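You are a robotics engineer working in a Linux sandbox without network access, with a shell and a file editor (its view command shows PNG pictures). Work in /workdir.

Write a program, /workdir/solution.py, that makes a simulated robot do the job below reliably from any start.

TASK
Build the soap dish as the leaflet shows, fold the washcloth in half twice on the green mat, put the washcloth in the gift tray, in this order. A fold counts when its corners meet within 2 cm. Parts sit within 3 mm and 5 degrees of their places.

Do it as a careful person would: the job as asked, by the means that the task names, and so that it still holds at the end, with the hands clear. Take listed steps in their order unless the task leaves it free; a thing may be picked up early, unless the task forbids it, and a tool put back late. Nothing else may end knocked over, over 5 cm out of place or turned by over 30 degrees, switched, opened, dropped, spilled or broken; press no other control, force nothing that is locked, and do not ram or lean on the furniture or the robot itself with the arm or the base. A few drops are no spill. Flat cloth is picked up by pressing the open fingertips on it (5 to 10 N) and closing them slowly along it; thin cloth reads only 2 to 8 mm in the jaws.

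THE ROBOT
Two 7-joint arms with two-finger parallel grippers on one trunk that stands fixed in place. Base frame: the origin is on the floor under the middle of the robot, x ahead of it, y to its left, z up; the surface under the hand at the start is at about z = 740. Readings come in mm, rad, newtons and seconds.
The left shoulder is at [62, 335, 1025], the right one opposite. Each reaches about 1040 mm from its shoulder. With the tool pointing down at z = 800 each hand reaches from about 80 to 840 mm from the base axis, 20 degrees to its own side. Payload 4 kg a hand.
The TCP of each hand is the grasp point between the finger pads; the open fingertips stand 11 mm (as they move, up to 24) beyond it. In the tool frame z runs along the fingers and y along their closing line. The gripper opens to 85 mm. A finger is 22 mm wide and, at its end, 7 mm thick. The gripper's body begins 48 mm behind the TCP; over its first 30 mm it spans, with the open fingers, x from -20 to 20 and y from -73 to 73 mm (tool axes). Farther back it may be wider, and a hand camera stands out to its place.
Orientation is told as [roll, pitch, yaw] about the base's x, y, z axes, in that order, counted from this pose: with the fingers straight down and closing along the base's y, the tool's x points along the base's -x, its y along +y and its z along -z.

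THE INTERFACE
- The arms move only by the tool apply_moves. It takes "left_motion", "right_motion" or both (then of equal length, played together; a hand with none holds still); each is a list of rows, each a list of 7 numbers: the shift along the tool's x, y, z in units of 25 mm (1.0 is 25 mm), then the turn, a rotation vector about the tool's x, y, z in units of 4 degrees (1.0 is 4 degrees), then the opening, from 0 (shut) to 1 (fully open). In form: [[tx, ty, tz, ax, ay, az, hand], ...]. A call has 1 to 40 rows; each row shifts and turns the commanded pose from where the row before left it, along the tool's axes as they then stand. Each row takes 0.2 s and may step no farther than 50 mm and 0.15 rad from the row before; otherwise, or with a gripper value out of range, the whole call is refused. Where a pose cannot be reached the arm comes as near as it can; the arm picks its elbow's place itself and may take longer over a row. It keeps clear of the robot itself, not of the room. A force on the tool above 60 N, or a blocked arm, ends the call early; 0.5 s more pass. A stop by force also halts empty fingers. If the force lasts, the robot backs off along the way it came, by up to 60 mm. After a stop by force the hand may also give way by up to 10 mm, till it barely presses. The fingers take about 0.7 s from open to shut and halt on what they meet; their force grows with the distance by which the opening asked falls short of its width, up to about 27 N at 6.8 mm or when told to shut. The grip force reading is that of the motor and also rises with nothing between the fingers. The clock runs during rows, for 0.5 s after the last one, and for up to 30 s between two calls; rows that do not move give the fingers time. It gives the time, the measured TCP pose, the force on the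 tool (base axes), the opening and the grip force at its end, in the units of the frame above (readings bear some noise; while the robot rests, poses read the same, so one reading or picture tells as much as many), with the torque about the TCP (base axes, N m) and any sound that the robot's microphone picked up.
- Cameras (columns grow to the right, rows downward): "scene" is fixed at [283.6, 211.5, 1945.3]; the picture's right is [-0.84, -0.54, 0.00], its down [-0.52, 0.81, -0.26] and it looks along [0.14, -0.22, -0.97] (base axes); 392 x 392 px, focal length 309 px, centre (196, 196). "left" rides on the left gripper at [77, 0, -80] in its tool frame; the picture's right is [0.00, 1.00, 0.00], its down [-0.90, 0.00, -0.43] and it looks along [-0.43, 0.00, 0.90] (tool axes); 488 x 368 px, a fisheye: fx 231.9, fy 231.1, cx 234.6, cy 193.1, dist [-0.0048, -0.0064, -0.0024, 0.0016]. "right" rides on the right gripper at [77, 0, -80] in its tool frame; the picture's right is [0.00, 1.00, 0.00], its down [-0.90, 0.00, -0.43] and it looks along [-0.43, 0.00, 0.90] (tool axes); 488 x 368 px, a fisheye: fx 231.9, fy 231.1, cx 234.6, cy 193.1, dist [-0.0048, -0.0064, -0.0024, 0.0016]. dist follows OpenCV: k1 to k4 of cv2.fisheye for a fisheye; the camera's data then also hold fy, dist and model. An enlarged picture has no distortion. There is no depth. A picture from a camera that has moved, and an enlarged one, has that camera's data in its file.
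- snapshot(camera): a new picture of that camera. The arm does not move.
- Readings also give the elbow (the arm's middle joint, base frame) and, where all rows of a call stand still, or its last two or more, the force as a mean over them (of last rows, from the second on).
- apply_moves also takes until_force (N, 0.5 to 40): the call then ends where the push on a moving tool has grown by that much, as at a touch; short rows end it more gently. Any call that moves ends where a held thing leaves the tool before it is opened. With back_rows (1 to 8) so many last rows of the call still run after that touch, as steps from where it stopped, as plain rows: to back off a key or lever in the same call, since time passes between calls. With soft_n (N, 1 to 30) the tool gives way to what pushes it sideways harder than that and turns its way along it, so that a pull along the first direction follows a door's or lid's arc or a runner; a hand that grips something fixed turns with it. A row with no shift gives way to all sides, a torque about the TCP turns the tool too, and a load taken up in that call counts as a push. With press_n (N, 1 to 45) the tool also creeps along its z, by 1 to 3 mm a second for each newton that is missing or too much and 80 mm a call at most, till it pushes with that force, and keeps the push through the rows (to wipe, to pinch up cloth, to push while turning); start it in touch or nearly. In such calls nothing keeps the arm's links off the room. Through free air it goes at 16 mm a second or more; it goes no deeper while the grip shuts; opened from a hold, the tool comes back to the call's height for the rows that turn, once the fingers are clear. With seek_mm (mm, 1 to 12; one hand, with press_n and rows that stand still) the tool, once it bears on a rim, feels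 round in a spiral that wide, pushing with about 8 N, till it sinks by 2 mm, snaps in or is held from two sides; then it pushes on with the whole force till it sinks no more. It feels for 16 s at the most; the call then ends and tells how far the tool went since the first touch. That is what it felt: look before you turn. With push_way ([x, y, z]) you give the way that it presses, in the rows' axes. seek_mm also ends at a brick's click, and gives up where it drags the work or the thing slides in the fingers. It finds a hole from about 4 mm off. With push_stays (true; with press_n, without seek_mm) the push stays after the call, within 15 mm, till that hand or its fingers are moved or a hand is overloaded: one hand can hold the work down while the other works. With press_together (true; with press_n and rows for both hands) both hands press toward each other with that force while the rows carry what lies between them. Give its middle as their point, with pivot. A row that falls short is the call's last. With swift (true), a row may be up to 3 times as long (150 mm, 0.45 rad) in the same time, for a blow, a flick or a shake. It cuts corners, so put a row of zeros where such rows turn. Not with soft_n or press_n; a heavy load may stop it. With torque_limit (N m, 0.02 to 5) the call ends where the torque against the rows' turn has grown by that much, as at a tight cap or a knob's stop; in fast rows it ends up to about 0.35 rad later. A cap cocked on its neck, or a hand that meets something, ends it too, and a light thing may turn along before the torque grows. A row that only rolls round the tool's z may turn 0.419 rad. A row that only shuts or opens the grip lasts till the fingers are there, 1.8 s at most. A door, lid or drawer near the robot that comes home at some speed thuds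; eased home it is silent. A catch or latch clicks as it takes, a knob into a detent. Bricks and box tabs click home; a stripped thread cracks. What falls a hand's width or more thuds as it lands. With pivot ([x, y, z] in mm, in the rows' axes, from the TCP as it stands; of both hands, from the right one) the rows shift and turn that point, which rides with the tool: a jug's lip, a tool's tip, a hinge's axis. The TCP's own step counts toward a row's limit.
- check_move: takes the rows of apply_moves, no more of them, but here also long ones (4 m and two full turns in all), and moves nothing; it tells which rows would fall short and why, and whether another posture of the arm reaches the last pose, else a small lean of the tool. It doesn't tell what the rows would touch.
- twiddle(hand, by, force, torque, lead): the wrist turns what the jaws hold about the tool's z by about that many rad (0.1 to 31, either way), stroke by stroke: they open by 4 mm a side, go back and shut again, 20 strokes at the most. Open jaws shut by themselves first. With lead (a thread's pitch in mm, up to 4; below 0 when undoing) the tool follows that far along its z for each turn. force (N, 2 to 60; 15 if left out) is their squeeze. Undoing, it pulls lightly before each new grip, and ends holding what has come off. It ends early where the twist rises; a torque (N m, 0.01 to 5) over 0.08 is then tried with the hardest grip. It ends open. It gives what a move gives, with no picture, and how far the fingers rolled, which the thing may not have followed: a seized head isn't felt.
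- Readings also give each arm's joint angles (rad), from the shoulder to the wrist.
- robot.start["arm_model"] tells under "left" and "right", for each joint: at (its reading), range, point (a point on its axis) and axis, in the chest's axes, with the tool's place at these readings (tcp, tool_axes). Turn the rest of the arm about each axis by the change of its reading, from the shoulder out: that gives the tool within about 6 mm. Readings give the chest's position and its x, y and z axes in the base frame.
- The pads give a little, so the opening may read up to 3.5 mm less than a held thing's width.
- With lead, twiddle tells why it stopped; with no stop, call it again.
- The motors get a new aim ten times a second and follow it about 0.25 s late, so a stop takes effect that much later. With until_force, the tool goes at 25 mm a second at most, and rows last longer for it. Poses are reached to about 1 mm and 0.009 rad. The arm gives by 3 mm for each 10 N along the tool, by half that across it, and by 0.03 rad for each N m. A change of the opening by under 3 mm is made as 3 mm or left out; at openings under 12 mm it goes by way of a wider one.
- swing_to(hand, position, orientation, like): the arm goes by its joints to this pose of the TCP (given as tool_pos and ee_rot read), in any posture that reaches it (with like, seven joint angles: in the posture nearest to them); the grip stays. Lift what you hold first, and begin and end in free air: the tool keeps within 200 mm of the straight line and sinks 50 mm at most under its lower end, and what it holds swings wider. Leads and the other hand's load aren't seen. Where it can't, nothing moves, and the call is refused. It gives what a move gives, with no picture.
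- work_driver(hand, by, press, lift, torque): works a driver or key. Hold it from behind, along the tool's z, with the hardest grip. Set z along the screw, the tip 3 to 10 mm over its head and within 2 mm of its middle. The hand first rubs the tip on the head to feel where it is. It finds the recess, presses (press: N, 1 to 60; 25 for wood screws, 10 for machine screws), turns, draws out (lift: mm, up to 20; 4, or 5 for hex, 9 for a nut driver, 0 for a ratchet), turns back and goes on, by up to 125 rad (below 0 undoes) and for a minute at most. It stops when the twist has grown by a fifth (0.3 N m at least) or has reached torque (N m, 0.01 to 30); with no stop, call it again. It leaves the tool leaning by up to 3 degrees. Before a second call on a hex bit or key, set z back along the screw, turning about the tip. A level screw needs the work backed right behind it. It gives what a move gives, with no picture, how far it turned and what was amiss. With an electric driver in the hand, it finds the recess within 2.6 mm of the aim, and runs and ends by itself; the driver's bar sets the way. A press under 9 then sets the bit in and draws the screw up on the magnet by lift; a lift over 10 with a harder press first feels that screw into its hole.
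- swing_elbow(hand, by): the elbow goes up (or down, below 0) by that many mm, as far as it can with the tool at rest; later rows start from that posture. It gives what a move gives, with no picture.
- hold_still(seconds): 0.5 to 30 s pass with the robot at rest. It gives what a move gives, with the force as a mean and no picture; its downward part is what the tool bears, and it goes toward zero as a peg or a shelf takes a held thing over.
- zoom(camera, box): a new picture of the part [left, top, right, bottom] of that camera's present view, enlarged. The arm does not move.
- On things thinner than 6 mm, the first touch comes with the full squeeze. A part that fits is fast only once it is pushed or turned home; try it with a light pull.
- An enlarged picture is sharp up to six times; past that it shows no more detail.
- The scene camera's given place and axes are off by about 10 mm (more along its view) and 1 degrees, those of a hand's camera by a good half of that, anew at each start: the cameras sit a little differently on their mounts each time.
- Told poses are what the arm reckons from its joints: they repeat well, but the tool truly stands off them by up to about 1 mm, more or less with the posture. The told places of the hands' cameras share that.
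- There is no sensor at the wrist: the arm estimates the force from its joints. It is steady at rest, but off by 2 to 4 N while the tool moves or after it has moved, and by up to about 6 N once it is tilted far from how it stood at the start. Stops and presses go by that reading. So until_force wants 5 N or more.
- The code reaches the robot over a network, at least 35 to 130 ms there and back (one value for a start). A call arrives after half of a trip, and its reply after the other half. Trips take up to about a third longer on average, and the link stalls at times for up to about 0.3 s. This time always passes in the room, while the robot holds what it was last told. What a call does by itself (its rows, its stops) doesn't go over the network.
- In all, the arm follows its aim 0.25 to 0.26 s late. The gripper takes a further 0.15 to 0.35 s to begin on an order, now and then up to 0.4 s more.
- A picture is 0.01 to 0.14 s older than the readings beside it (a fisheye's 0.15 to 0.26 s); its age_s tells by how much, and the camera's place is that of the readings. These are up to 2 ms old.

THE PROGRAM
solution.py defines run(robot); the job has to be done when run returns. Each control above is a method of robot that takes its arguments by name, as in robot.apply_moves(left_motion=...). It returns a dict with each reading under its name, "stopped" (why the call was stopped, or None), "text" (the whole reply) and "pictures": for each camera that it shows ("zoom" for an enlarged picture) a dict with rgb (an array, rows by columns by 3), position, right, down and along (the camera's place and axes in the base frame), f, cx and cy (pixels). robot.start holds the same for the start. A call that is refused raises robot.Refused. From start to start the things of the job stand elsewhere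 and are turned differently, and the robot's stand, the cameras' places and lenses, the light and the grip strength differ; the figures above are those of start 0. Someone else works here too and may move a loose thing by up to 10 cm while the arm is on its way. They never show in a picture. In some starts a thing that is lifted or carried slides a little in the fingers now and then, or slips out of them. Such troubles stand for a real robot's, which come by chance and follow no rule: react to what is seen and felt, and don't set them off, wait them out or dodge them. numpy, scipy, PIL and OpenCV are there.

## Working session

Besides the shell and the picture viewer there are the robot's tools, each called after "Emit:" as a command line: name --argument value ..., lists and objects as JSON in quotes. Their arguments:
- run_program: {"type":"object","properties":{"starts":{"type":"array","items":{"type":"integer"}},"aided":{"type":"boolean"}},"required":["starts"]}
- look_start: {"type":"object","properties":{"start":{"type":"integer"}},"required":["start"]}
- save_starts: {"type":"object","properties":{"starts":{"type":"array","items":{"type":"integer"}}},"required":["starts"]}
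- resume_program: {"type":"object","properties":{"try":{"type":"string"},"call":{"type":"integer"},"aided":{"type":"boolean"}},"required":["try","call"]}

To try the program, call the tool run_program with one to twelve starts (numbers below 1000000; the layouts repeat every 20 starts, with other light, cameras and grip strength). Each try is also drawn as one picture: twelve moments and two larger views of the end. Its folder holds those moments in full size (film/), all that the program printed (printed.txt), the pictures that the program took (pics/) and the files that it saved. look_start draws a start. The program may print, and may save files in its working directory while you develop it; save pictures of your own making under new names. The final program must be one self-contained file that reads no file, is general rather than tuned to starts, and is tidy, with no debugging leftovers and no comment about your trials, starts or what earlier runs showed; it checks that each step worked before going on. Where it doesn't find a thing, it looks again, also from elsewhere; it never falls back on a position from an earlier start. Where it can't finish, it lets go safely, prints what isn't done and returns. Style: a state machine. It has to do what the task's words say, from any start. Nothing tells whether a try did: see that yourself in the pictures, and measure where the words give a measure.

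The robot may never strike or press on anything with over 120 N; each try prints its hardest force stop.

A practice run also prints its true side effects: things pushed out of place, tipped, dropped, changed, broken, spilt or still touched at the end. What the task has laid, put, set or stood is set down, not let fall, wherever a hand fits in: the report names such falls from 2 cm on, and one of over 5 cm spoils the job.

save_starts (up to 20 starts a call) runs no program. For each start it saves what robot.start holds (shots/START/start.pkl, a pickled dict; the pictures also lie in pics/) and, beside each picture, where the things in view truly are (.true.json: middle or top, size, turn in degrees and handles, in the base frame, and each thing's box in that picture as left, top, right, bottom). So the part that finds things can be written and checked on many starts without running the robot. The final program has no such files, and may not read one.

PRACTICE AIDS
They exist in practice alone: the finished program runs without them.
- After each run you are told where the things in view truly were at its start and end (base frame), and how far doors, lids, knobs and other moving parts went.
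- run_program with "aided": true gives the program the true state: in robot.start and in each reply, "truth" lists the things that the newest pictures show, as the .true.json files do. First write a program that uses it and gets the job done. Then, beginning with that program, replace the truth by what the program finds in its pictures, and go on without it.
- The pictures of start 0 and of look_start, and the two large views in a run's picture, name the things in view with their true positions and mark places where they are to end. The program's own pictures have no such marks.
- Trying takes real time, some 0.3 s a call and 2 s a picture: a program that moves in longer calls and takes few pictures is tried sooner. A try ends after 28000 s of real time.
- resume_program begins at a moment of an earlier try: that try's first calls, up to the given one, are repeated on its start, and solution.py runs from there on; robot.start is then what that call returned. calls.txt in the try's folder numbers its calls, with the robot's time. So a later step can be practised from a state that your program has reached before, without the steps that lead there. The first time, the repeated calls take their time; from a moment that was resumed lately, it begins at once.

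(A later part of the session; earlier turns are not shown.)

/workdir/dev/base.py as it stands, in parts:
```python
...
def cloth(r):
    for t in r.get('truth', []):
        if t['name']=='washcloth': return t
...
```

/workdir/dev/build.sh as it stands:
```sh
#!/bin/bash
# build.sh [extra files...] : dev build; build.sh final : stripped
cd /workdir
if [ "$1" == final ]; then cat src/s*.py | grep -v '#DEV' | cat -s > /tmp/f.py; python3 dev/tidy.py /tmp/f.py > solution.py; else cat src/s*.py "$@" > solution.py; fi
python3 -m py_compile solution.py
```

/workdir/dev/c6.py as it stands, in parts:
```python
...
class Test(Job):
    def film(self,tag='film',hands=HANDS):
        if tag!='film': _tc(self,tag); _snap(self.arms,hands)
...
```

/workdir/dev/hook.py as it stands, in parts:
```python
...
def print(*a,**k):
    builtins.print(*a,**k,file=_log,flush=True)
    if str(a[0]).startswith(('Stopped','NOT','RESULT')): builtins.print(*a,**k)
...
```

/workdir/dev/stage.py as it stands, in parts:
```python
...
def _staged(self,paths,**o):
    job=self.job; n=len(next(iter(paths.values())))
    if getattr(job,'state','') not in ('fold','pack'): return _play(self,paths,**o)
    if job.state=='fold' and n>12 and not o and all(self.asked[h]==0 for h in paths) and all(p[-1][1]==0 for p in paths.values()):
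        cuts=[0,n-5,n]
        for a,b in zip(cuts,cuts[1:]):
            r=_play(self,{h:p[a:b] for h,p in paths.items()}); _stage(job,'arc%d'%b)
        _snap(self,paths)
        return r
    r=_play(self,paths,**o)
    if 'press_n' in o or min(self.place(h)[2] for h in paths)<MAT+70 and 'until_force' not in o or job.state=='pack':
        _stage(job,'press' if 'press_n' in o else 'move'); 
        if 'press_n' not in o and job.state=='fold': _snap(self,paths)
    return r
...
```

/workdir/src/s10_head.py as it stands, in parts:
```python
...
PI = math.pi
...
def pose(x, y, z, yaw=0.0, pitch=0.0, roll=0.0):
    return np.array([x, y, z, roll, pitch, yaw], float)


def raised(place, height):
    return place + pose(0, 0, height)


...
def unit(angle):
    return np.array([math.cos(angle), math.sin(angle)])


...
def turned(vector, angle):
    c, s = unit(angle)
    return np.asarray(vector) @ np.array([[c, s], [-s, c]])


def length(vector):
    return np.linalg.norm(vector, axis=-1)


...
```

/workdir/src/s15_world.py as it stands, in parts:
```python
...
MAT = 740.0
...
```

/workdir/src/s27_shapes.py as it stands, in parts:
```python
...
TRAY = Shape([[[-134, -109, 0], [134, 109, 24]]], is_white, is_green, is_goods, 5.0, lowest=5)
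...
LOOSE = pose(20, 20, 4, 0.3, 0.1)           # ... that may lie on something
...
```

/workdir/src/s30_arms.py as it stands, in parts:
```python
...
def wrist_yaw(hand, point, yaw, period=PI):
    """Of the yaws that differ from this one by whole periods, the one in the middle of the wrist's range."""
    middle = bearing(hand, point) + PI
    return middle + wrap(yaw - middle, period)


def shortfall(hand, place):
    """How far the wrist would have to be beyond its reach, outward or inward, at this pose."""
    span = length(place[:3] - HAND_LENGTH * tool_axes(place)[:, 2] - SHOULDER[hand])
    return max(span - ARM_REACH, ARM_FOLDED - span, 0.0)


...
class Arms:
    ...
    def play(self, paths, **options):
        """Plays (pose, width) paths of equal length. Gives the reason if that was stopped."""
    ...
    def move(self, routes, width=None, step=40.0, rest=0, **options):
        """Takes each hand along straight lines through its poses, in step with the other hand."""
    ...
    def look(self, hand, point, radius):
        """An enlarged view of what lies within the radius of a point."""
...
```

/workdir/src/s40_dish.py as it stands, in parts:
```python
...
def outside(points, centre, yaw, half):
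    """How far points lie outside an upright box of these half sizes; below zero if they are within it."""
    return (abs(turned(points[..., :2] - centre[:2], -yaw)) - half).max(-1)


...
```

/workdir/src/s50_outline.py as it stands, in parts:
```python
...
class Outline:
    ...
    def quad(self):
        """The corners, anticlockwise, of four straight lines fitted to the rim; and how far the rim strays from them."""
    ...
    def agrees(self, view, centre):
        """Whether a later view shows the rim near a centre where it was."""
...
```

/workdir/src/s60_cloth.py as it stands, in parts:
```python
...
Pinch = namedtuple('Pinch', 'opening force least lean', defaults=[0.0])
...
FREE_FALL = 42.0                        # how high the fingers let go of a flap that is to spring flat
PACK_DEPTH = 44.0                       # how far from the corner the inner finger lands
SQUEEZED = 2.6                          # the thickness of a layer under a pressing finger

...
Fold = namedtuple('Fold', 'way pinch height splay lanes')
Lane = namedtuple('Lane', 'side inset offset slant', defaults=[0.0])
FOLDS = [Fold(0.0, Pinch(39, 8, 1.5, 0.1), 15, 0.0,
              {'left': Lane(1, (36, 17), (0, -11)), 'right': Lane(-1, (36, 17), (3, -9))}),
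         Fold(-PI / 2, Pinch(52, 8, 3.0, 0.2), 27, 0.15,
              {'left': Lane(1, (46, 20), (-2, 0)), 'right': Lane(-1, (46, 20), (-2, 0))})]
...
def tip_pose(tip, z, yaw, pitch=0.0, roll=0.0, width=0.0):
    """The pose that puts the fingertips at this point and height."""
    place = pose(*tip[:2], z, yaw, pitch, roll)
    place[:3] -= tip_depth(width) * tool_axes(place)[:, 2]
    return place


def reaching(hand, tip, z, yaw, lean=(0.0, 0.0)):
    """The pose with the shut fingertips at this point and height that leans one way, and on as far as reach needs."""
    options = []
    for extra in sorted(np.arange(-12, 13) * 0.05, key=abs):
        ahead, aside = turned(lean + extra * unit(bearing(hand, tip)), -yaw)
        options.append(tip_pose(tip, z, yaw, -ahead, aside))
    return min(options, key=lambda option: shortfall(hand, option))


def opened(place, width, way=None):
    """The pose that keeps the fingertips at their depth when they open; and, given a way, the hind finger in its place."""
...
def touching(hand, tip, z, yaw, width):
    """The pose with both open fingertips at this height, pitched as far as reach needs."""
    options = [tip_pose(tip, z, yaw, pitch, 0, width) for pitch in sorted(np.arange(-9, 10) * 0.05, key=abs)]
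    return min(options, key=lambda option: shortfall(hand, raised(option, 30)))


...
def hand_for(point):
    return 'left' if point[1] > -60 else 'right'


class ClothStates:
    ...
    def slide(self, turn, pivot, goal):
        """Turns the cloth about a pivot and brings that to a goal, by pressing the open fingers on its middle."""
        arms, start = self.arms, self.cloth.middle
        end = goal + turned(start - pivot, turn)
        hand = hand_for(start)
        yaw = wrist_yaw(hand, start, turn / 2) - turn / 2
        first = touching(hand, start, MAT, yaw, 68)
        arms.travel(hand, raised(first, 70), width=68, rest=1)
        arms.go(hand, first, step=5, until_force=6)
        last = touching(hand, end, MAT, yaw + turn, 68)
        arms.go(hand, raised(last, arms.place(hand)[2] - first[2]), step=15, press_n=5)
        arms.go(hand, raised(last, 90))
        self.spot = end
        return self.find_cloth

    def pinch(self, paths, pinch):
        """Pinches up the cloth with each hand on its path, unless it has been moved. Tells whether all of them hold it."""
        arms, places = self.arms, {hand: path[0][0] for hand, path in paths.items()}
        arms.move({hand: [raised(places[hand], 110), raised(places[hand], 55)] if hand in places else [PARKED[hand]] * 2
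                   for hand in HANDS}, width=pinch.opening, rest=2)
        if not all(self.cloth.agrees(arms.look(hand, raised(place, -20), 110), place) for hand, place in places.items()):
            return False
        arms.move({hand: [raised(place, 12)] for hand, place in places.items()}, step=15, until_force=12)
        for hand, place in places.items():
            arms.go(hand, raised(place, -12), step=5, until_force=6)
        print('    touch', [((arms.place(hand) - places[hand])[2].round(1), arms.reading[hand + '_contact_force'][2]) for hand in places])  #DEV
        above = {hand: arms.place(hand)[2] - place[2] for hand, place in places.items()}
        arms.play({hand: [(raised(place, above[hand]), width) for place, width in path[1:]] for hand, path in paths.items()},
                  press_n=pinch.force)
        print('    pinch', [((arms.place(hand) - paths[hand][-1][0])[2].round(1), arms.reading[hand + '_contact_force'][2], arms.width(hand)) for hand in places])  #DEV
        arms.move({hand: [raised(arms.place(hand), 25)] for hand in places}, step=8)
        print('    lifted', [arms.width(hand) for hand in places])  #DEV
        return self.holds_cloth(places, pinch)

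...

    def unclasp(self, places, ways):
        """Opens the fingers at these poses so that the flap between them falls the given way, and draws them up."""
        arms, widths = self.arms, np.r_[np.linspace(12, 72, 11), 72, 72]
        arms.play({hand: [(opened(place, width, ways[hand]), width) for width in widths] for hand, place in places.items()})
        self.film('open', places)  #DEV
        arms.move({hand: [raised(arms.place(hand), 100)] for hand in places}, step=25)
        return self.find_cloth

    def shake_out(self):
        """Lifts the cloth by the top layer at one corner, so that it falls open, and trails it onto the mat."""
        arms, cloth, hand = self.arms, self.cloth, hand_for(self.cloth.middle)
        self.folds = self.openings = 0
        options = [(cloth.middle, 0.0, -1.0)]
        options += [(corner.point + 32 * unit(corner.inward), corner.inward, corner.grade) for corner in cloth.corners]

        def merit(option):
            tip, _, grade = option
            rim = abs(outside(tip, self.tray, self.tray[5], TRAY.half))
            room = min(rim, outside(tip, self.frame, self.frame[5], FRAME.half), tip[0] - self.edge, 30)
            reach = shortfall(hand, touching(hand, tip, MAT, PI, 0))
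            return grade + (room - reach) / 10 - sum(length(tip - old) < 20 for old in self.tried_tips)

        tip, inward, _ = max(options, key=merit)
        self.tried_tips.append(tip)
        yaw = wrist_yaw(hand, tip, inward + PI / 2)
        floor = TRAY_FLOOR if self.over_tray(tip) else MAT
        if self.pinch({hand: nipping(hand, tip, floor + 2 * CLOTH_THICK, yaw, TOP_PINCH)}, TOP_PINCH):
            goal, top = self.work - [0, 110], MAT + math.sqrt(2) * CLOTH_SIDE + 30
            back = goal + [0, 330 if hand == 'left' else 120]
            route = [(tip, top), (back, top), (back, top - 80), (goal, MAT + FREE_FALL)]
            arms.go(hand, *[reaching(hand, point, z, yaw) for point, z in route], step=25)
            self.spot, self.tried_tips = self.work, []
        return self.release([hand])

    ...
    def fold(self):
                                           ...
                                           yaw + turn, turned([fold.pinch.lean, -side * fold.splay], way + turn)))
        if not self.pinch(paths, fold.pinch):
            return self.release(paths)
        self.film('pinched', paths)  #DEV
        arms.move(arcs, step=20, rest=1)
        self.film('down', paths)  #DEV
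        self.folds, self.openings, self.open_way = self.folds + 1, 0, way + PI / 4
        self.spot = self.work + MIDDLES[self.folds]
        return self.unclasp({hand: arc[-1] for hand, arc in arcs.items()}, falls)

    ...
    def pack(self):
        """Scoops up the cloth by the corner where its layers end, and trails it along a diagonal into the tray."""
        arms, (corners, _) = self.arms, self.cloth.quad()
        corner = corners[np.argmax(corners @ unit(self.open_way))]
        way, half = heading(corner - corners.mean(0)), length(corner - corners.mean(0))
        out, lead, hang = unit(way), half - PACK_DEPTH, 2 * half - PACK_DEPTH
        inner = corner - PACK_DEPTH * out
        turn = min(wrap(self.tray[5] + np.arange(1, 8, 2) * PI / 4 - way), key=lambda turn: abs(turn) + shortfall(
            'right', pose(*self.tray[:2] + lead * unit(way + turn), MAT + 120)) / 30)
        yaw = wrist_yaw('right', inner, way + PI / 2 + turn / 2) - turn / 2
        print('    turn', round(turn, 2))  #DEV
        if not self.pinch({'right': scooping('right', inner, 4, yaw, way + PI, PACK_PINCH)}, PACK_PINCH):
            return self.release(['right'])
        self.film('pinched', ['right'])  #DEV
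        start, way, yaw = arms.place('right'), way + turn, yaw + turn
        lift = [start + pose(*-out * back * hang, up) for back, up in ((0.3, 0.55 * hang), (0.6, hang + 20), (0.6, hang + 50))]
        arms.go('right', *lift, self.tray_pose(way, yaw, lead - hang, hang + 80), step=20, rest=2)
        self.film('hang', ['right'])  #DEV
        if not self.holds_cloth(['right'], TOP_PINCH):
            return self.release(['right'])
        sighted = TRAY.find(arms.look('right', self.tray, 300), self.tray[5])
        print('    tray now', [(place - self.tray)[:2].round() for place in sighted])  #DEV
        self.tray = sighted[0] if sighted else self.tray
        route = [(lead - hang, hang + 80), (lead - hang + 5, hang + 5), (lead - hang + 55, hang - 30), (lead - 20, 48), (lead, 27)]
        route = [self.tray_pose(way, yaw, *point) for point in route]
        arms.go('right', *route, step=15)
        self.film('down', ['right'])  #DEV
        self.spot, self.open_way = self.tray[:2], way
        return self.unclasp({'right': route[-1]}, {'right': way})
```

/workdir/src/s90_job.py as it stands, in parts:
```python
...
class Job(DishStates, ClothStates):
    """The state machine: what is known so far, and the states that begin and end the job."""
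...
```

```bash
cd /workdir; python3 - <<'E'
p='src/s60_cloth.py'; s=open(p).read()
s=s.replace('''        options.append(tip_pose(tip, z, yaw, -ahead, aside))
    return min(options, key=lambda option: shortfall(hand, option))
''','''        options.append(tip_pose(tip, z, yaw, -ahead, aside))
    return most_reachable(hand, options)
''').replace('''    return min(options, key=lambda option: shortfall(hand, raised(option, 30)))
''','''    return most_reachable(hand, options)
''').replace('''def reaching(''','''def most_reachable(hand, options):
    """The first of these poses that the hand can reach and rise from; or the one that it comes nearest to."""
    return min(options, key=lambda place: shortfall(hand, place) + shortfall(hand, raised(place, max(MAT + 150 - place[2], 0))))


def reaching(''')
a=s.index('    def unclasp'); b=s.index('    def shake_out')
s=s[:a]+'''    def unclasp(self, ways):
        """Opens each hand so that the flap in it falls the given way, and draws it up."""
        arms, paths = self.arms, {}
        for hand, way in ways.items():
            place = raised(arms.place(hand), 0) - pose(*LOOSE / 2 * unit(way), 0)
            paths[hand] = [(opened(place, width, way), width) for width in np.r_[LOOSE, LOOSE, np.linspace(LOOSE, 72, 11), 72, 72]]
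        arms.play(paths)
        self.film('open', ways)  #DEV
        arms.move({hand: [raised(arms.place(hand), 100)] for hand in ways}, step=25)
        return self.find_cloth

'''.replace('raised(arms.place(hand), 0)','arms.place(hand)')+s[b:]
s=s.replace("self.unclasp({hand: arc[-1] for hand, arc in arcs.items()}, falls)","self.unclasp(falls)").replace("self.unclasp({'right': route[-1]}, {'right': way})","self.unclasp({'right': way + PACK_SLANT})")
s=s.replace("SQUEEZED = 2.6 ","LOOSE = 14.0                            # the opening at which the fingers have let go\nSQUEEZED = 2.6 ")
s=s.replace("PACK_DEPTH = 44.0                       #","PACK_SLANT = 0\nPACK_INSET = (44.0, 0)                  #")
s=s.replace('''        out, lead, hang = unit(way), half - PACK_DEPTH, 2 * half - PACK_DEPTH
        inner = corner - PACK_DEPTH * out
''','''        inner, out = corner - turned(PACK_INSET, way + PACK_SLANT), unit(way)
        lead, hang = (inner - corners.mean(0)) @ out, (inner - corners.mean(0)) @ out + half
''').replace("wrist_yaw('right', inner, way + PI / 2 + turn / 2)","wrist_yaw('right', inner, way + PACK_SLANT + PI / 2 + turn / 2)").replace("inner, 4, yaw, way + PI, PACK_PINCH)","inner, 4, yaw, way + PACK_SLANT + PI, PACK_PINCH)")
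s=s.replace("Lane(1, (36, 17), (0, -11)), 'right': Lane(-1, (36, 17), (3, -9))","Lane(1, (36, 17), (-2, -13)), 'right': Lane(-1, (36, 17), (3, -12))")
s=s.replace('''        if not all(self.cloth.agrees(''','''        if any(length(arms.place(hand) - raised(place, 55)) > 8 for hand, place in places.items()):
            return False
        if not all(self.cloth.agrees(''')
open(p,'w').write(s)
E
cat > dev/v.py <<'E'
def _f2(op,inset,sl=0): return Fold(-PI/2, Pinch(op,8,3.0,0.2), 27, 0.15, {'left': Lane(1, inset, (-2, 0), sl), 'right': Lane(-1, (inset[0],20), (-2,0))})
F2=[_f2(52,(46,20)),_f2(54,(42,26),0.35),_f2(60,(54,22)),_f2(60,(50,28),0.25)]
FOLDS[1]=F2[START%4]
PV=[(Pinch(62,10,5,0.3),(46,0),0),(Pinch(78,10,5,0.28),(60,0),0),(Pinch(56,10,5,0.3),(46,-26),PI/4)]
def pick_pack(n):
    global PACK_PINCH,PACK_INSET,PACK_SLANT
    PACK_PINCH,PACK_INSET,PACK_SLANT=PV[(START+n)%3]; print('    variant',(START+n)%3)
E
cat > dev/c2.py <<'E'
START=int(os.getcwd().split('start')[-1])
class Test(Job):
    def inspect_dish(self): return self.plan_work if self.work is None else None
    def find_cloth(self):
        if self.visits['find_cloth']>8 or self.arms.reading['t']>250: return None
        k=self.folds; nxt=Job.find_cloth(self)
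        if k==0: return nxt
        self.folds=k; q=self.cloth.quad()[0]; hand=hand_for(self.spot)
        if q is None: return None
        for way in ([PI/4,-PI/4] if k==1 else [self.open_way]):
            print('    corner',k); self.arms.look(hand,[*(q[np.argmax(q@unit(way))]-20*unit(way)),MAT+10*k],80)
        if self.visits.get('pack',0)>1 or k==2 and self.cloth.area>0.31*266**2: return None
        return self.fold if k==1 else self.after
    def after(self):
        n=self.visits.get('pack',0); pick_pack(n)
        if not n: self.real=self.tray
        self.tray=pose(*(self.work+[20,10]),MAT,PI/2); TRAY.find=lambda *a,**k: []
        self.over_tray=lambda p,m=0: outside(p,self.real,self.real[5],TRAY.half)<m
        return self.pack
def run(robot):
    j=Test(robot); j.run(j.get_ready)
E
sed -i "s/if 'press_n' not in o and job.state=='fold': _snap(self,paths)/if job.state=='pack' and ('press_n' in o or _stages[-2]['tag']=='press'): _snap(self,paths)/; s/^        _snap(self,paths)$/        pass/; s/cuts=\[0,n-5,n\]/cuts=[0,n]/" dev/stage.py; python3 - <<'E'
import numpy as np
t=lambda v,a:np.array(v)@np.array([[np.cos(a),np.sin(a)],[-np.sin(a),np.cos(a)]])
print(-t((46,-26),-np.pi/4+np.pi/4))
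E
bash dev/build.sh dev/hook.py dev/stage.py dev/c2.py dev/v.py
```

```text
[-46.  26.]
```

Emit:
run_program --starts '[48,49,50,51,52,53,54,55,56,57,58,59]' --aided true

```text
start 48: the program ran to its end; ended at 214 s after 133 calls; force stops 0; side effects: none; picture: runs/046_start48/film.png
truly, at the start (base frame, mm): soap dish frame middle [332.0, -294.0, 748.0], turned -84.0 degrees; wooden slat middle [485.0, -311.0, 754.0], turned 179.0 degrees; wooden slat middle [485.0, -349.0, 754.0], turned 179.0 degrees; wooden slat middle [485.0, -387.0, 754.0], turned 179.0 degrees; wooden slat middle [484.0, -425.0, 754.0], turned 179.0 degrees; wooden slat middle [484.0, -463.0, 754.0], turned 179.0 degrees; wooden slat middle [483.0, -501.0, 754.0], turned 179.0 degrees; violet soap bar middle [577.0, -407.0, 757.0], turned -91.0 degrees; washcloth middle [505.0, 182.0, 759.0], its own corners [[553.0, 131.0, 743.0], [456.0, 179.0, 743.0], [421.0, 283.0, 749.0], [627.0, 209.0, 745.0]], 42% lying open; green mat top [634.0, -180.0, 740.0], turned 90.0 degrees; gift tray top [530.0, -407.0, 745.0], turned -91.0 degrees; gift tray middle [530.0, -407.0, 752.0], turned -91.0 degrees; wing nut middle [561.0, -750.0, 758.0], turned 180.0 degrees; wing nut middle [561.0, -800.0, 758.0], turned 180.0 degrees; short wall middle [709.0, -750.0, 773.0], turned 180.0 degrees; wing nut middle [561.0, -850.0, 758.0], turned 180.0 degrees
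truly, at the end (base frame, mm): soap dish frame middle [332.0, -294.0, 748.0], turned -84.0 degrees; wooden slat middle [485.0, -311.0, 754.0], turned 179.0 degrees; wooden slat middle [485.0, -349.0, 754.0], turned 179.0 degrees; wooden slat middle [485.0, -387.0, 754.0], turned 179.0 degrees; wooden slat middle [484.0, -425.0, 754.0], turned 179.0 degrees; wooden slat middle [484.0, -463.0, 754.0], turned 179.0 degrees; wooden slat middle [483.0, -501.0, 754.0], turned 179.0 degrees; violet soap bar middle [577.0, -407.0, 757.0], turned -91.0 degrees; washcloth middle [484.0, 66.0, 753.0], its own corners [[552.0, 1.0, 745.0], [552.0, 17.0, 755.0], [554.0, 25.0, 769.0], [556.0, 23.0, 744.0]], 27% lying open; green mat top [634.0, -180.0, 740.0], turned 90.0 degrees; gift tray top [530.0, -407.0, 745.0], turned -91.0 degrees; gift tray middle [530.0, -407.0, 752.0], turned -91.0 degrees

start 49: the program ran to its end; ended at 213 s after 133 calls; force stops 0; side effects: none; picture: runs/046_start49/film.png
truly, at the start (base frame, mm): soap dish frame middle [384.0, -295.0, 748.0], turned -105.0 degrees; wooden slat middle [542.0, -210.0, 754.0], turned -179.0 degrees; wooden slat middle [542.0, -248.0, 754.0], turned -179.0 degrees; wooden slat middle [543.0, -286.0, 754.0], turned -179.0 degrees; wooden slat middle [544.0, -324.0, 754.0], turned -179.0 degrees; wooden slat middle [544.0, -362.0, 754.0], turned -179.0 degrees; wooden slat middle [545.0, -400.0, 754.0], turned -179.0 degrees; violet soap bar middle [636.0, -304.0, 757.0], turned -89.0 degrees; washcloth middle [515.0, 217.0, 761.0], its own corners [[556.0, 159.0, 743.0], [473.0, 228.0, 743.0], [458.0, 340.0, 750.0], [638.0, 212.0, 745.0]], 40% lying open; green mat top [684.0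, -80.0, 740.0], turned 90.0 degrees; gift tray top [589.0, -304.0, 745.0], turned -89.0 degrees; gift tray middle [589.0, -304.0, 752.0], turned -89.0 degrees; leaflet middle [831.0, -76.0, 873.0], turned -93.0 degrees; wing nut middle [611.0, -650.0, 758.0], turned -180.0 degrees
truly, at the end (base frame, mm): soap dish frame middle [384.0, -295.0, 748.0], turned -105.0 degrees; wooden slat middle [542.0, -210.0, 754.0], turned -179.0 degrees; wooden slat middle [542.0, -248.0, 754.0], turned -179.0 degrees; wooden slat middle [543.0, -286.0, 754.0], turned -179.0 degrees; wooden slat middle [544.0, -324.0, 754.0], turned -179.0 degrees; wooden slat middle [544.0, -362.0, 754.0], turned -179.0 degrees; wooden slat middle [545.0, -400.0, 754.0], turned -179.0 degrees; violet soap bar middle [636.0, -304.0, 757.0], turned -89.0 degrees; washcloth middle [516.0, 80.0, 755.0], its own corners [[557.0, 4.0, 743.0], [567.0, 14.0, 755.0], [567.0, 14.0, 766.0], [567.0, 18.0, 746.0]], 26% lying open; green mat top [684.0, -80.0, 740.0], turned 90.0 degrees; gift tray top [589.0, -304.0, 745.0], turned -89.0 degrees; gift tray middle [589.0, -304.0, 752.0], turned -89.0 degrees; wing nut middle [611.0, -650.0, 758.0], turned -180.0 degrees

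start 50: the program ran to its end; ended at 194 s after 109 calls; force stops 0; side effects: none; picture: runs/046_start50/film.png
truly, at the start (base frame, mm): soap dish frame middle [537.0, -375.0, 748.0], turned -96.0 degrees; wooden slat middle [673.0, -272.0, 754.0], turned -175.0 degrees; wooden slat middle [676.0, -310.0, 754.0], turned -175.0 degrees; wooden slat middle [679.0, -348.0, 754.0], turned -175.0 degrees; wooden slat middle [683.0, -385.0, 754.0], turned -175.0 degrees; wooden slat middle [686.0, -423.0, 754.0], turned -175.0 degrees; wooden slat middle [689.0, -461.0, 754.0], turned -175.0 degrees; violet soap bar middle [774.0, -358.0, 757.0], turned -85.0 degrees; washcloth middle [702.0, 208.0, 760.0], its own corners [[723.0, 136.0, 743.0], [651.0, 234.0, 743.0], [668.0, 335.0, 743.0], [809.0, 149.0, 744.0]], 40% lying open; green mat top [834.0, -130.0, 740.0], turned 90.0 degrees; gift tray top [727.0, -362.0, 745.0], turned -85.0 degrees; gift tray middle [727.0, -362.0, 752.0], turned -85.0 degrees
truly, at the end (base frame, mm): soap dish frame middle [537.0, -375.0, 748.0], turned -96.0 degrees; wooden slat middle [673.0, -272.0, 754.0], turned -175.0 degrees; wooden slat middle [676.0, -310.0, 754.0], turned -175.0 degrees; wooden slat middle [679.0, -348.0, 754.0], turned -175.0 degrees; wooden slat middle [683.0, -385.0, 754.0], turned -175.0 degrees; wooden slat middle [686.0, -423.0, 754.0], turned -175.0 degrees; wooden slat middle [689.0, -461.0, 754.0], turned -175.0 degrees; violet soap bar middle [774.0, -358.0, 757.0], turned -85.0 degrees; washcloth middle [602.0, 126.0, 755.0], its own corners [[645.0, 160.0, 743.0], [707.0, 34.0, 743.0], [706.0, 52.0, 748.0], [627.0, 240.0, 743.0]], 38% lying open; green mat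 top [834.0, -130.0, 740.0], turned 90.0 degrees; gift tray top [727.0, -362.0, 745.0], turned -85.0 degrees

start 51: the program ran to its end; ended at 214 s after 133 calls; force stops 0; side effects: none; picture: runs/046_start51/film.png
truly, at the start (base frame, mm): soap dish frame middle [338.0, -264.0, 748.0], turned -81.0 degrees; wooden slat middle [478.0, -260.0, 754.0], turned 180.0 degrees; wooden slat middle [478.0, -298.0, 754.0], turned 180.0 degrees; wooden slat middle [478.0, -336.0, 754.0], turned 180.0 degrees; wooden slat middle [478.0, -374.0, 754.0], turned 180.0 degrees; wooden slat middle [478.0, -412.0, 754.0], turned 180.0 degrees; wooden slat middle [478.0, -450.0, 754.0], turned 180.0 degrees; violet soap bar middle [571.0, -355.0, 757.0], turned -90.0 degrees; washcloth middle [455.0, 195.0, 759.0], its own corners [[515.0, 155.0, 743.0], [397.0, 172.0, 744.0], [344.0, 257.0, 745.0], [568.0, 236.0, 744.0]], 38% lying open; green mat top [634.0, -130.0, 740.0], turned 90.0 degrees; gift tray top [524.0, -355.0, 745.0], turned -90.0 degrees; gift tray middle [524.0, -355.0, 752.0], turned -90.0 degrees; wing nut middle [561.0, -700.0, 758.0], turned 180.0 degrees
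truly, at the end (base frame, mm): soap dish frame middle [338.0, -264.0, 748.0], turned -81.0 degrees; wooden slat middle [478.0, -260.0, 754.0], turned 180.0 degrees; wooden slat middle [478.0, -298.0, 754.0], turned 180.0 degrees; wooden slat middle [478.0, -336.0, 754.0], turned 180.0 degrees; wooden slat middle [478.0, -374.0, 754.0], turned 180.0 degrees; wooden slat middle [478.0, -412.0, 754.0], turned 180.0 degrees; wooden slat middle [478.0, -450.0, 754.0], turned 180.0 degrees; violet soap bar middle [571.0, -355.0, 757.0], turned -90.0 degrees; washcloth middle [488.0, 68.0, 753.0], its own corners [[549.0, 4.0, 743.0], [550.0, 7.0, 755.0], [553.0, 24.0, 772.0], [560.0, 20.0, 743.0]], 28% lying open; green mat top [634.0, -130.0, 740.0], turned 90.0 degrees; gift tray top [524.0, -355.0, 745.0], turned -90.0 degrees; gift tray middle [524.0, -355.0, 752.0], turned -90.0 degrees; leaflet middle [785.0, -50.0, 873.0], turned -85.0 degrees

start 52: the program ran to its end; ended at 219 s after 133 calls; force stops 0; side effects: none; picture: runs/046_start52/film.png
truly, at the start (base frame, mm): soap dish frame middle [420.0, -295.0, 748.0], turned -84.0 degrees; wooden slat middle [740.0, -215.0, 754.0], turned 95.0 degrees; wooden slat middle [702.0, -218.0, 754.0], turned 95.0 degrees; wooden slat middle [664.0, -222.0, 754.0], turned 95.0 degrees; wooden slat middle [626.0, -225.0, 754.0], turned 95.0 degrees; wooden slat middle [588.0, -228.0, 754.0], turned 95.0 degrees; wooden slat middle [550.0, -231.0, 754.0], turned 95.0 degrees; violet soap bar middle [653.0, -316.0, 757.0], turned -175.0 degrees; washcloth middle [608.0, 115.0, 761.0], its own corners [[644.0, 52.0, 743.0], [566.0, 126.0, 743.0], [558.0, 240.0, 747.0], [733.0, 107.0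, 745.0]], 40% lying open; green mat top [734.0, -180.0, 740.0], turned 90.0 degrees; gift tray top [649.0, -269.0, 745.0], turned -175.0 degrees; gift tray middle [649.0, -269.0, 752.0], turned -175.0 degrees
truly, at the end (base frame, mm): soap dish frame middle [420.0, -295.0, 748.0], turned -84.0 degrees; wooden slat middle [740.0, -215.0, 754.0], turned 95.0 degrees; wooden slat middle [702.0, -218.0, 754.0], turned 95.0 degrees; wooden slat middle [664.0, -222.0, 754.0], turned 95.0 degrees; wooden slat middle [626.0, -225.0, 754.0], turned 95.0 degrees; wooden slat middle [588.0, -228.0, 754.0], turned 95.0 degrees; wooden slat middle [550.0, -231.0, 754.0], turned 95.0 degrees; violet soap bar middle [653.0, -316.0, 757.0], turned -175.0 degrees; washcloth middle [549.0, 74.0, 752.0], its own corners [[593.0, -1.0, 748.0], [602.0, 1.0, 753.0], [607.0, 17.0, 763.0], [601.0, 5.0, 745.0]], 27% lying open; green mat top [734.0, -180.0, 740.0], turned 90.0 degrees; gift tray top [649.0, -269.0, 745.0], turned -175.0 degrees; gift tray middle [649.0, -269.0, 752.0], turned -175.0 degrees

start 53: the program ran to its end; ended at 210 s after 133 calls; force stops 0; side effects: none; picture: runs/046_start53/film.png
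truly, at the start (base frame, mm): soap dish frame middle [374.0, -292.0, 748.0], turned -117.0 degrees; wooden slat middle [528.0, -210.0, 754.0], turned -180.0 degrees; wooden slat middle [528.0, -248.0, 754.0], turned -180.0 degrees; wooden slat middle [528.0, -286.0, 754.0], turned -180.0 degrees; wooden slat middle [528.0, -324.0, 754.0], turned -180.0 degrees; wooden slat middle [528.0, -362.0, 754.0], turned -180.0 degrees; wooden slat middle [528.0, -400.0, 754.0], turned -180.0 degrees; violet soap bar middle [621.0, -305.0, 757.0], turned -90.0 degrees; washcloth middle [547.0, 229.0, 761.0], its own corners [[601.0, 184.0, 743.0], [501.0, 229.0, 743.0], [453.0, 320.0, 750.0], [668.0, 263.0, 745.0]], 39% lying open; green mat top [684.0, -80.0, 740.0], turned 90.0 degrees; gift tray top [574.0, -305.0, 745.0], turned -90.0 degrees; gift tray middle [574.0, -305.0, 752.0], turned -90.0 degrees; leaflet middle [895.0, 3.0, 873.0], turned -79.0 degrees
truly, at the end (base frame, mm): soap dish frame middle [374.0, -292.0, 748.0], turned -117.0 degrees; wooden slat middle [528.0, -210.0, 754.0], turned -180.0 degrees; wooden slat middle [528.0, -248.0, 754.0], turned -180.0 degrees; wooden slat middle [528.0, -286.0, 754.0], turned -180.0 degrees; wooden slat middle [528.0, -324.0, 754.0], turned -180.0 degrees; wooden slat middle [528.0, -362.0, 754.0], turned -180.0 degrees; wooden slat middle [528.0, -400.0, 754.0], turned -180.0 degrees; violet soap bar middle [621.0, -305.0, 757.0], turned -90.0 degrees; washcloth middle [491.0, 68.0, 753.0], its own corners [[544.0, -8.0, 745.0], [537.0, -2.0, 756.0], [537.0, 3.0, 768.0], [569.0, 15.0, 750.0]], 29% lying open; green mat top [684.0, -80.0, 740.0], turned 90.0 degrees; gift tray top [574.0, -305.0, 745.0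], turned -90.0 degrees; gift tray middle [574.0, -305.0, 752.0], turned -90.0 degrees; wing nut middle [611.0, -650.0, 758.0], turned -180.0 degrees

start 54: the program ran to its end; ended at 216 s after 133 calls; force stops 0; side effects: none; picture: runs/046_start54/film.png
truly, at the start (base frame, mm): soap dish frame middle [377.0, -307.0, 748.0], turned 67.0 degrees; wooden slat middle [667.0, -502.0, 754.0], turned 11.0 degrees; wooden slat middle [660.0, -465.0, 754.0], turned 11.0 degrees; wooden slat middle [653.0, -427.0, 754.0], turned 11.0 degrees; wooden slat middle [646.0, -390.0, 754.0], turned 11.0 degrees; wooden slat middle [639.0, -352.0, 754.0], turned 11.0 degrees; wooden slat middle [632.0, -315.0, 754.0], turned 11.0 degrees; violet soap bar middle [558.0, -426.0, 757.0], turned 101.0 degrees; washcloth middle [492.0, 148.0, 760.0], its own corners [[525.0, 86.0, 743.0], [447.0, 159.0, 743.0], [440.0, 275.0, 748.0], [615.0, 151.0, 745.0]], 41% lying open; green mat top [684.0, -180.0, 740.0], turned 90.0 degrees; gift tray top [604.0, -417.0, 745.0], turned 101.0 degrees; gift tray middle [604.0, -417.0, 752.0], turned 101.0 degrees
truly, at the end (base frame, mm): soap dish frame middle [377.0, -307.0, 748.0], turned 67.0 degrees; wooden slat middle [667.0, -502.0, 754.0], turned 11.0 degrees; wooden slat middle [660.0, -465.0, 754.0], turned 11.0 degrees; wooden slat middle [653.0, -427.0, 754.0], turned 11.0 degrees; wooden slat middle [646.0, -390.0, 754.0], turned 11.0 degrees; wooden slat middle [639.0, -352.0, 754.0], turned 11.0 degrees; wooden slat middle [632.0, -315.0, 754.0], turned 11.0 degrees; violet soap bar middle [558.0, -426.0, 757.0], turned 101.0 degrees; washcloth middle [487.0, 72.0, 753.0], its own corners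 [[550.0, -1.0, 743.0], [551.0, 16.0, 758.0], [555.0, 35.0, 765.0], [558.0, 20.0, 743.0]], 29% lying open; green mat top [684.0, -180.0, 740.0], turned 90.0 degrees; gift tray top [604.0, -417.0, 745.0], turned 101.0 degrees; gift tray middle [604.0, -417.0, 752.0], turned 101.0 degrees

start 55: the program ran to its end; ended at 206 s after 133 calls; force stops 0; side effects: none; picture: runs/046_start55/film.png
truly, at the start (base frame, mm): soap dish frame middle [370.0, -263.0, 748.0], turned -112.0 degrees; wooden slat middle [526.0, -215.0, 754.0], turned 178.0 degrees; wooden slat middle [525.0, -253.0, 754.0], turned 178.0 degrees; wooden slat middle [524.0, -291.0, 754.0], turned 178.0 degrees; wooden slat middle [522.0, -329.0, 754.0], turned 178.0 degrees; wooden slat middle [521.0, -367.0, 754.0], turned 178.0 degrees; wooden slat middle [520.0, -405.0, 754.0], turned 178.0 degrees; violet soap bar middle [616.0, -313.0, 757.0], turned -92.0 degrees; washcloth middle [486.0, 221.0, 760.0], its own corners [[506.0, 152.0, 743.0], [423.0, 248.0, 744.0], [451.0, 346.0, 743.0], [595.0, 173.0, 744.0]], 38% lying open; green mat top [684.0, -80.0, 740.0], turned 90.0 degrees; gift tray top [569.0, -312.0, 745.0], turned -92.0 degrees; gift tray middle [569.0, -312.0, 752.0], turned -92.0 degrees
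truly, at the end (base frame, mm): soap dish frame middle [370.0, -263.0, 748.0], turned -112.0 degrees; wooden slat middle [526.0, -215.0, 754.0], turned 178.0 degrees; wooden slat middle [525.0, -253.0, 754.0], turned 178.0 degrees; wooden slat middle [524.0, -291.0, 754.0], turned 178.0 degrees; wooden slat middle [522.0, -329.0, 754.0], turned 178.0 degrees; wooden slat middle [521.0, -367.0, 754.0], turned 178.0 degrees; wooden slat middle [520.0, -405.0, 754.0], turned 178.0 degrees; violet soap bar middle [616.0, -313.0, 757.0], turned -92.0 degrees; washcloth middle [511.0, 78.0, 755.0], its own corners [[555.0, -5.0, 744.0], [558.0, 7.0, 759.0], [561.0, 30.0, 766.0], [563.0, 9.0, 743.0]], 27% lying open; green mat top [684.0, -80.0, 740.0], turned 90.0 degrees; gift tray top [569.0, -312.0, 745.0], turned -92.0 degrees; gift tray middle [569.0, -312.0, 752.0], turned -92.0 degrees; wing nut middle [611.0, -650.0, 758.0], turned -180.0 degrees

start 56: the program ran to its end; ended at 180 s after 107 calls; force stops 0; side effects: none; picture: runs/046_start56/film.png
truly, at the start (base frame, mm): soap dish frame middle [487.0, -182.0, 748.0], turned -77.0 degrees; wooden slat middle [629.0, -168.0, 754.0], turned -178.0 degrees; wooden slat middle [630.0, -206.0, 754.0], turned -178.0 degrees; wooden slat middle [632.0, -244.0, 754.0], turned -178.0 degrees; wooden slat middle [633.0, -282.0, 754.0], turned -178.0 degrees; wooden slat middle [634.0, -320.0, 754.0], turned -178.0 degrees; wooden slat middle [636.0, -358.0, 754.0], turned -178.0 degrees; violet soap bar middle [725.0, -259.0, 757.0], turned -88.0 degrees; washcloth middle [637.0, 291.0, 759.0], its own corners [[693.0, 246.0, 743.0], [592.0, 282.0, 743.0], [544.0, 391.0, 748.0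], [760.0, 331.0, 745.0]], 43% lying open; green mat top [784.0, -30.0, 740.0], turned 90.0 degrees; gift tray top [678.0, -261.0, 745.0], turned -88.0 degrees; gift tray middle [678.0, -261.0, 752.0], turned -88.0 degrees
truly, at the end (base frame, mm): soap dish frame middle [487.0, -182.0, 748.0], turned -77.0 degrees; wooden slat middle [629.0, -168.0, 754.0], turned -178.0 degrees; wooden slat middle [630.0, -206.0, 754.0], turned -178.0 degrees; wooden slat middle [632.0, -244.0, 754.0], turned -178.0 degrees; wooden slat middle [633.0, -282.0, 754.0], turned -178.0 degrees; wooden slat middle [634.0, -320.0, 754.0], turned -178.0 degrees; wooden slat middle [636.0, -358.0, 754.0], turned -178.0 degrees; violet soap bar middle [725.0, -259.0, 757.0], turned -88.0 degrees; washcloth middle [585.0, 141.0, 752.0], its own corners [[642.0, 62.0, 743.0], [664.0, 73.0, 743.0], [661.0, 90.0, 749.0], [661.0, 221.0, 746.0]], 34% lying open; green mat top [784.0, -30.0, 740.0], turned 90.0 degrees; gift tray top [678.0, -261.0, 745.0], turned -88.0 degrees

start 57: the program ran to its end; ended at 208 s after 133 calls; force stops 0; side effects: none; picture: runs/046_start57/film.png
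truly, at the start (base frame, mm): soap dish frame middle [482.0, -250.0, 748.0], turned -85.0 degrees; wooden slat middle [645.0, -165.0, 754.0], turned 178.0 degrees; wooden slat middle [643.0, -203.0, 754.0], turned 178.0 degrees; wooden slat middle [642.0, -241.0, 754.0], turned 178.0 degrees; wooden slat middle [640.0, -279.0, 754.0], turned 178.0 degrees; wooden slat middle [639.0, -317.0, 754.0], turned 178.0 degrees; wooden slat middle [637.0, -355.0, 754.0], turned 178.0 degrees; violet soap bar middle [734.0, -264.0, 757.0], turned -92.0 degrees; washcloth middle [647.0, 306.0, 759.0], its own corners [[666.0, 233.0, 743.0], [591.0, 329.0, 743.0], [610.0, 424.0, 744.0], [752.0, 248.0, 744.0]], 37% lying open; green mat top [784.0, -30.0, 740.0], turned 90.0 degrees; gift tray top [687.0, -262.0, 745.0], turned -92.0 degrees; gift tray middle [687.0, -262.0, 752.0], turned -92.0 degrees; wing nut middle [711.0, -600.0, 758.0], turned 180.0 degrees; wing nut middle [711.0, -650.0, 758.0], turned 180.0 degrees
truly, at the end (base frame, mm): soap dish frame middle [482.0, -250.0, 748.0], turned -85.0 degrees; wooden slat middle [645.0, -165.0, 754.0], turned 178.0 degrees; wooden slat middle [643.0, -203.0, 754.0], turned 178.0 degrees; wooden slat middle [642.0, -241.0, 754.0], turned 178.0 degrees; wooden slat middle [640.0, -279.0, 754.0], turned 178.0 degrees; wooden slat middle [639.0, -317.0, 754.0], turned 178.0 degrees; wooden slat middle [637.0, -355.0, 754.0], turned 178.0 degrees; violet soap bar middle [734.0, -264.0, 757.0], turned -92.0 degrees; washcloth middle [577.0, 90.0, 752.0], its own corners [[636.0, 26.0, 746.0], [638.0, 25.0, 755.0], [641.0, 40.0, 771.0], [644.0, 37.0, 743.0]], 27% lying open; green mat top [784.0, -30.0, 740.0], turned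 90.0 degrees; gift tray top [687.0, -262.0, 745.0], turned -92.0 degrees; gift tray middle [687.0, -262.0, 752.0], turned -92.0 degrees

start 58: the program ran to its end; ended at 211 s after 133 calls; force stops 0; side effects: none; picture: runs/046_start58/film.png
truly, at the start (base frame, mm): soap dish frame middle [416.0, -390.0, 748.0], turned -91.0 degrees; wooden slat middle [538.0, -267.0, 754.0], turned -179.0 degrees; wooden slat middle [538.0, -305.0, 754.0], turned -179.0 degrees; wooden slat middle [538.0, -343.0, 754.0], turned -179.0 degrees; wooden slat middle [539.0, -381.0, 754.0], turned -179.0 degrees; wooden slat middle [539.0, -419.0, 754.0], turned -179.0 degrees; wooden slat middle [540.0, -457.0, 754.0], turned -179.0 degrees; violet soap bar middle [632.0, -361.0, 757.0], turned -89.0 degrees; washcloth middle [536.0, 154.0, 760.0], its own corners [[582.0, 102.0, 743.0], [490.0, 160.0, 743.0], [465.0, 269.0, 751.0], [663.0, 158.0, 744.0]], 41% lying open; green mat top [684.0, -130.0, 740.0], turned 90.0 degrees; gift tray top [585.0, -362.0, 745.0], turned -89.0 degrees; wing nut middle [611.0, -700.0, 758.0], turned 180.0 degrees; gift tray middle [585.0, -362.0, 752.0], turned -89.0 degrees; wing nut middle [611.0, -750.0, 758.0], turned 180.0 degrees; short wall middle [759.0, -700.0, 773.0], turned 180.0 degrees; wing nut middle [611.0, -800.0, 758.0], turned 180.0 degrees
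truly, at the end (base frame, mm): soap dish frame middle [416.0, -390.0, 748.0], turned -91.0 degrees; wooden slat middle [538.0, -267.0, 754.0], turned -179.0 degrees; wooden slat middle [538.0, -305.0, 754.0], turned -179.0 degrees; wooden slat middle [538.0, -343.0, 754.0], turned -179.0 degrees; wooden slat middle [539.0, -381.0, 754.0], turned -179.0 degrees; wooden slat middle [539.0, -419.0, 754.0], turned -179.0 degrees; wooden slat middle [540.0, -457.0, 754.0], turned -179.0 degrees; violet soap bar middle [632.0, -361.0, 757.0], turned -89.0 degrees; washcloth middle [510.0, 84.0, 754.0], its own corners [[558.0, 1.0, 749.0], [558.0, 15.0, 757.0], [561.0, 28.0, 764.0], [560.0, 10.0, 744.0]], 27% lying open; green mat top [684.0, -130.0, 740.0], turned 90.0 degrees; gift tray top [585.0, -362.0, 745.0], turned -89.0 degrees; gift tray middle [585.0, -362.0, 752.0], turned -89.0 degrees

start 59: the program ran to its end; ended at 220 s after 133 calls; force stops 0; side effects: none; picture: runs/046_start59/film.png
truly, at the start (base frame, mm): soap dish frame middle [478.0, -205.0, 748.0], turned 85.0 degrees; wooden slat middle [644.0, -160.0, 754.0], turned 179.0 degrees; wooden slat middle [643.0, -198.0, 754.0], turned 179.0 degrees; wooden slat middle [643.0, -236.0, 754.0], turned 179.0 degrees; wooden slat middle [642.0, -274.0, 754.0], turned 179.0 degrees; wooden slat middle [641.0, -312.0, 754.0], turned 179.0 degrees; wooden slat middle [641.0, -350.0, 754.0], turned 179.0 degrees; violet soap bar middle [735.0, -256.0, 757.0], turned -91.0 degrees; washcloth middle [668.0, 274.0, 760.0], its own corners [[707.0, 214.0, 743.0], [625.0, 284.0, 743.0], [612.0, 399.0, 751.0], [791.0, 275.0, 745.0]], 40% lying open; green mat top [784.0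, -30.0, 740.0], turned 90.0 degrees; gift tray top [688.0, -256.0, 745.0], turned -91.0 degrees; gift tray middle [688.0, -256.0, 752.0], turned -91.0 degrees
truly, at the end (base frame, mm): soap dish frame middle [478.0, -205.0, 748.0], turned 85.0 degrees; wooden slat middle [644.0, -160.0, 754.0], turned 179.0 degrees; wooden slat middle [643.0, -198.0, 754.0], turned 179.0 degrees; wooden slat middle [643.0, -236.0, 754.0], turned 179.0 degrees; wooden slat middle [642.0, -274.0, 754.0], turned 179.0 degrees; wooden slat middle [641.0, -312.0, 754.0], turned 179.0 degrees; wooden slat middle [641.0, -350.0, 754.0], turned 179.0 degrees; violet soap bar middle [735.0, -256.0, 757.0], turned -91.0 degrees; washcloth middle [581.0, 93.0, 752.0], its own corners [[646.0, 28.0, 746.0], [640.0, 29.0, 753.0], [644.0, 45.0, 769.0], [649.0, 41.0, 744.0]], 27% lying open; green mat top [784.0, -30.0, 740.0], turned 90.0 degrees; gift tray top [688.0, -256.0, 745.0], turned -91.0 degrees; gift tray middle [688.0, -256.0, 752.0], turned -91.0 degrees
```

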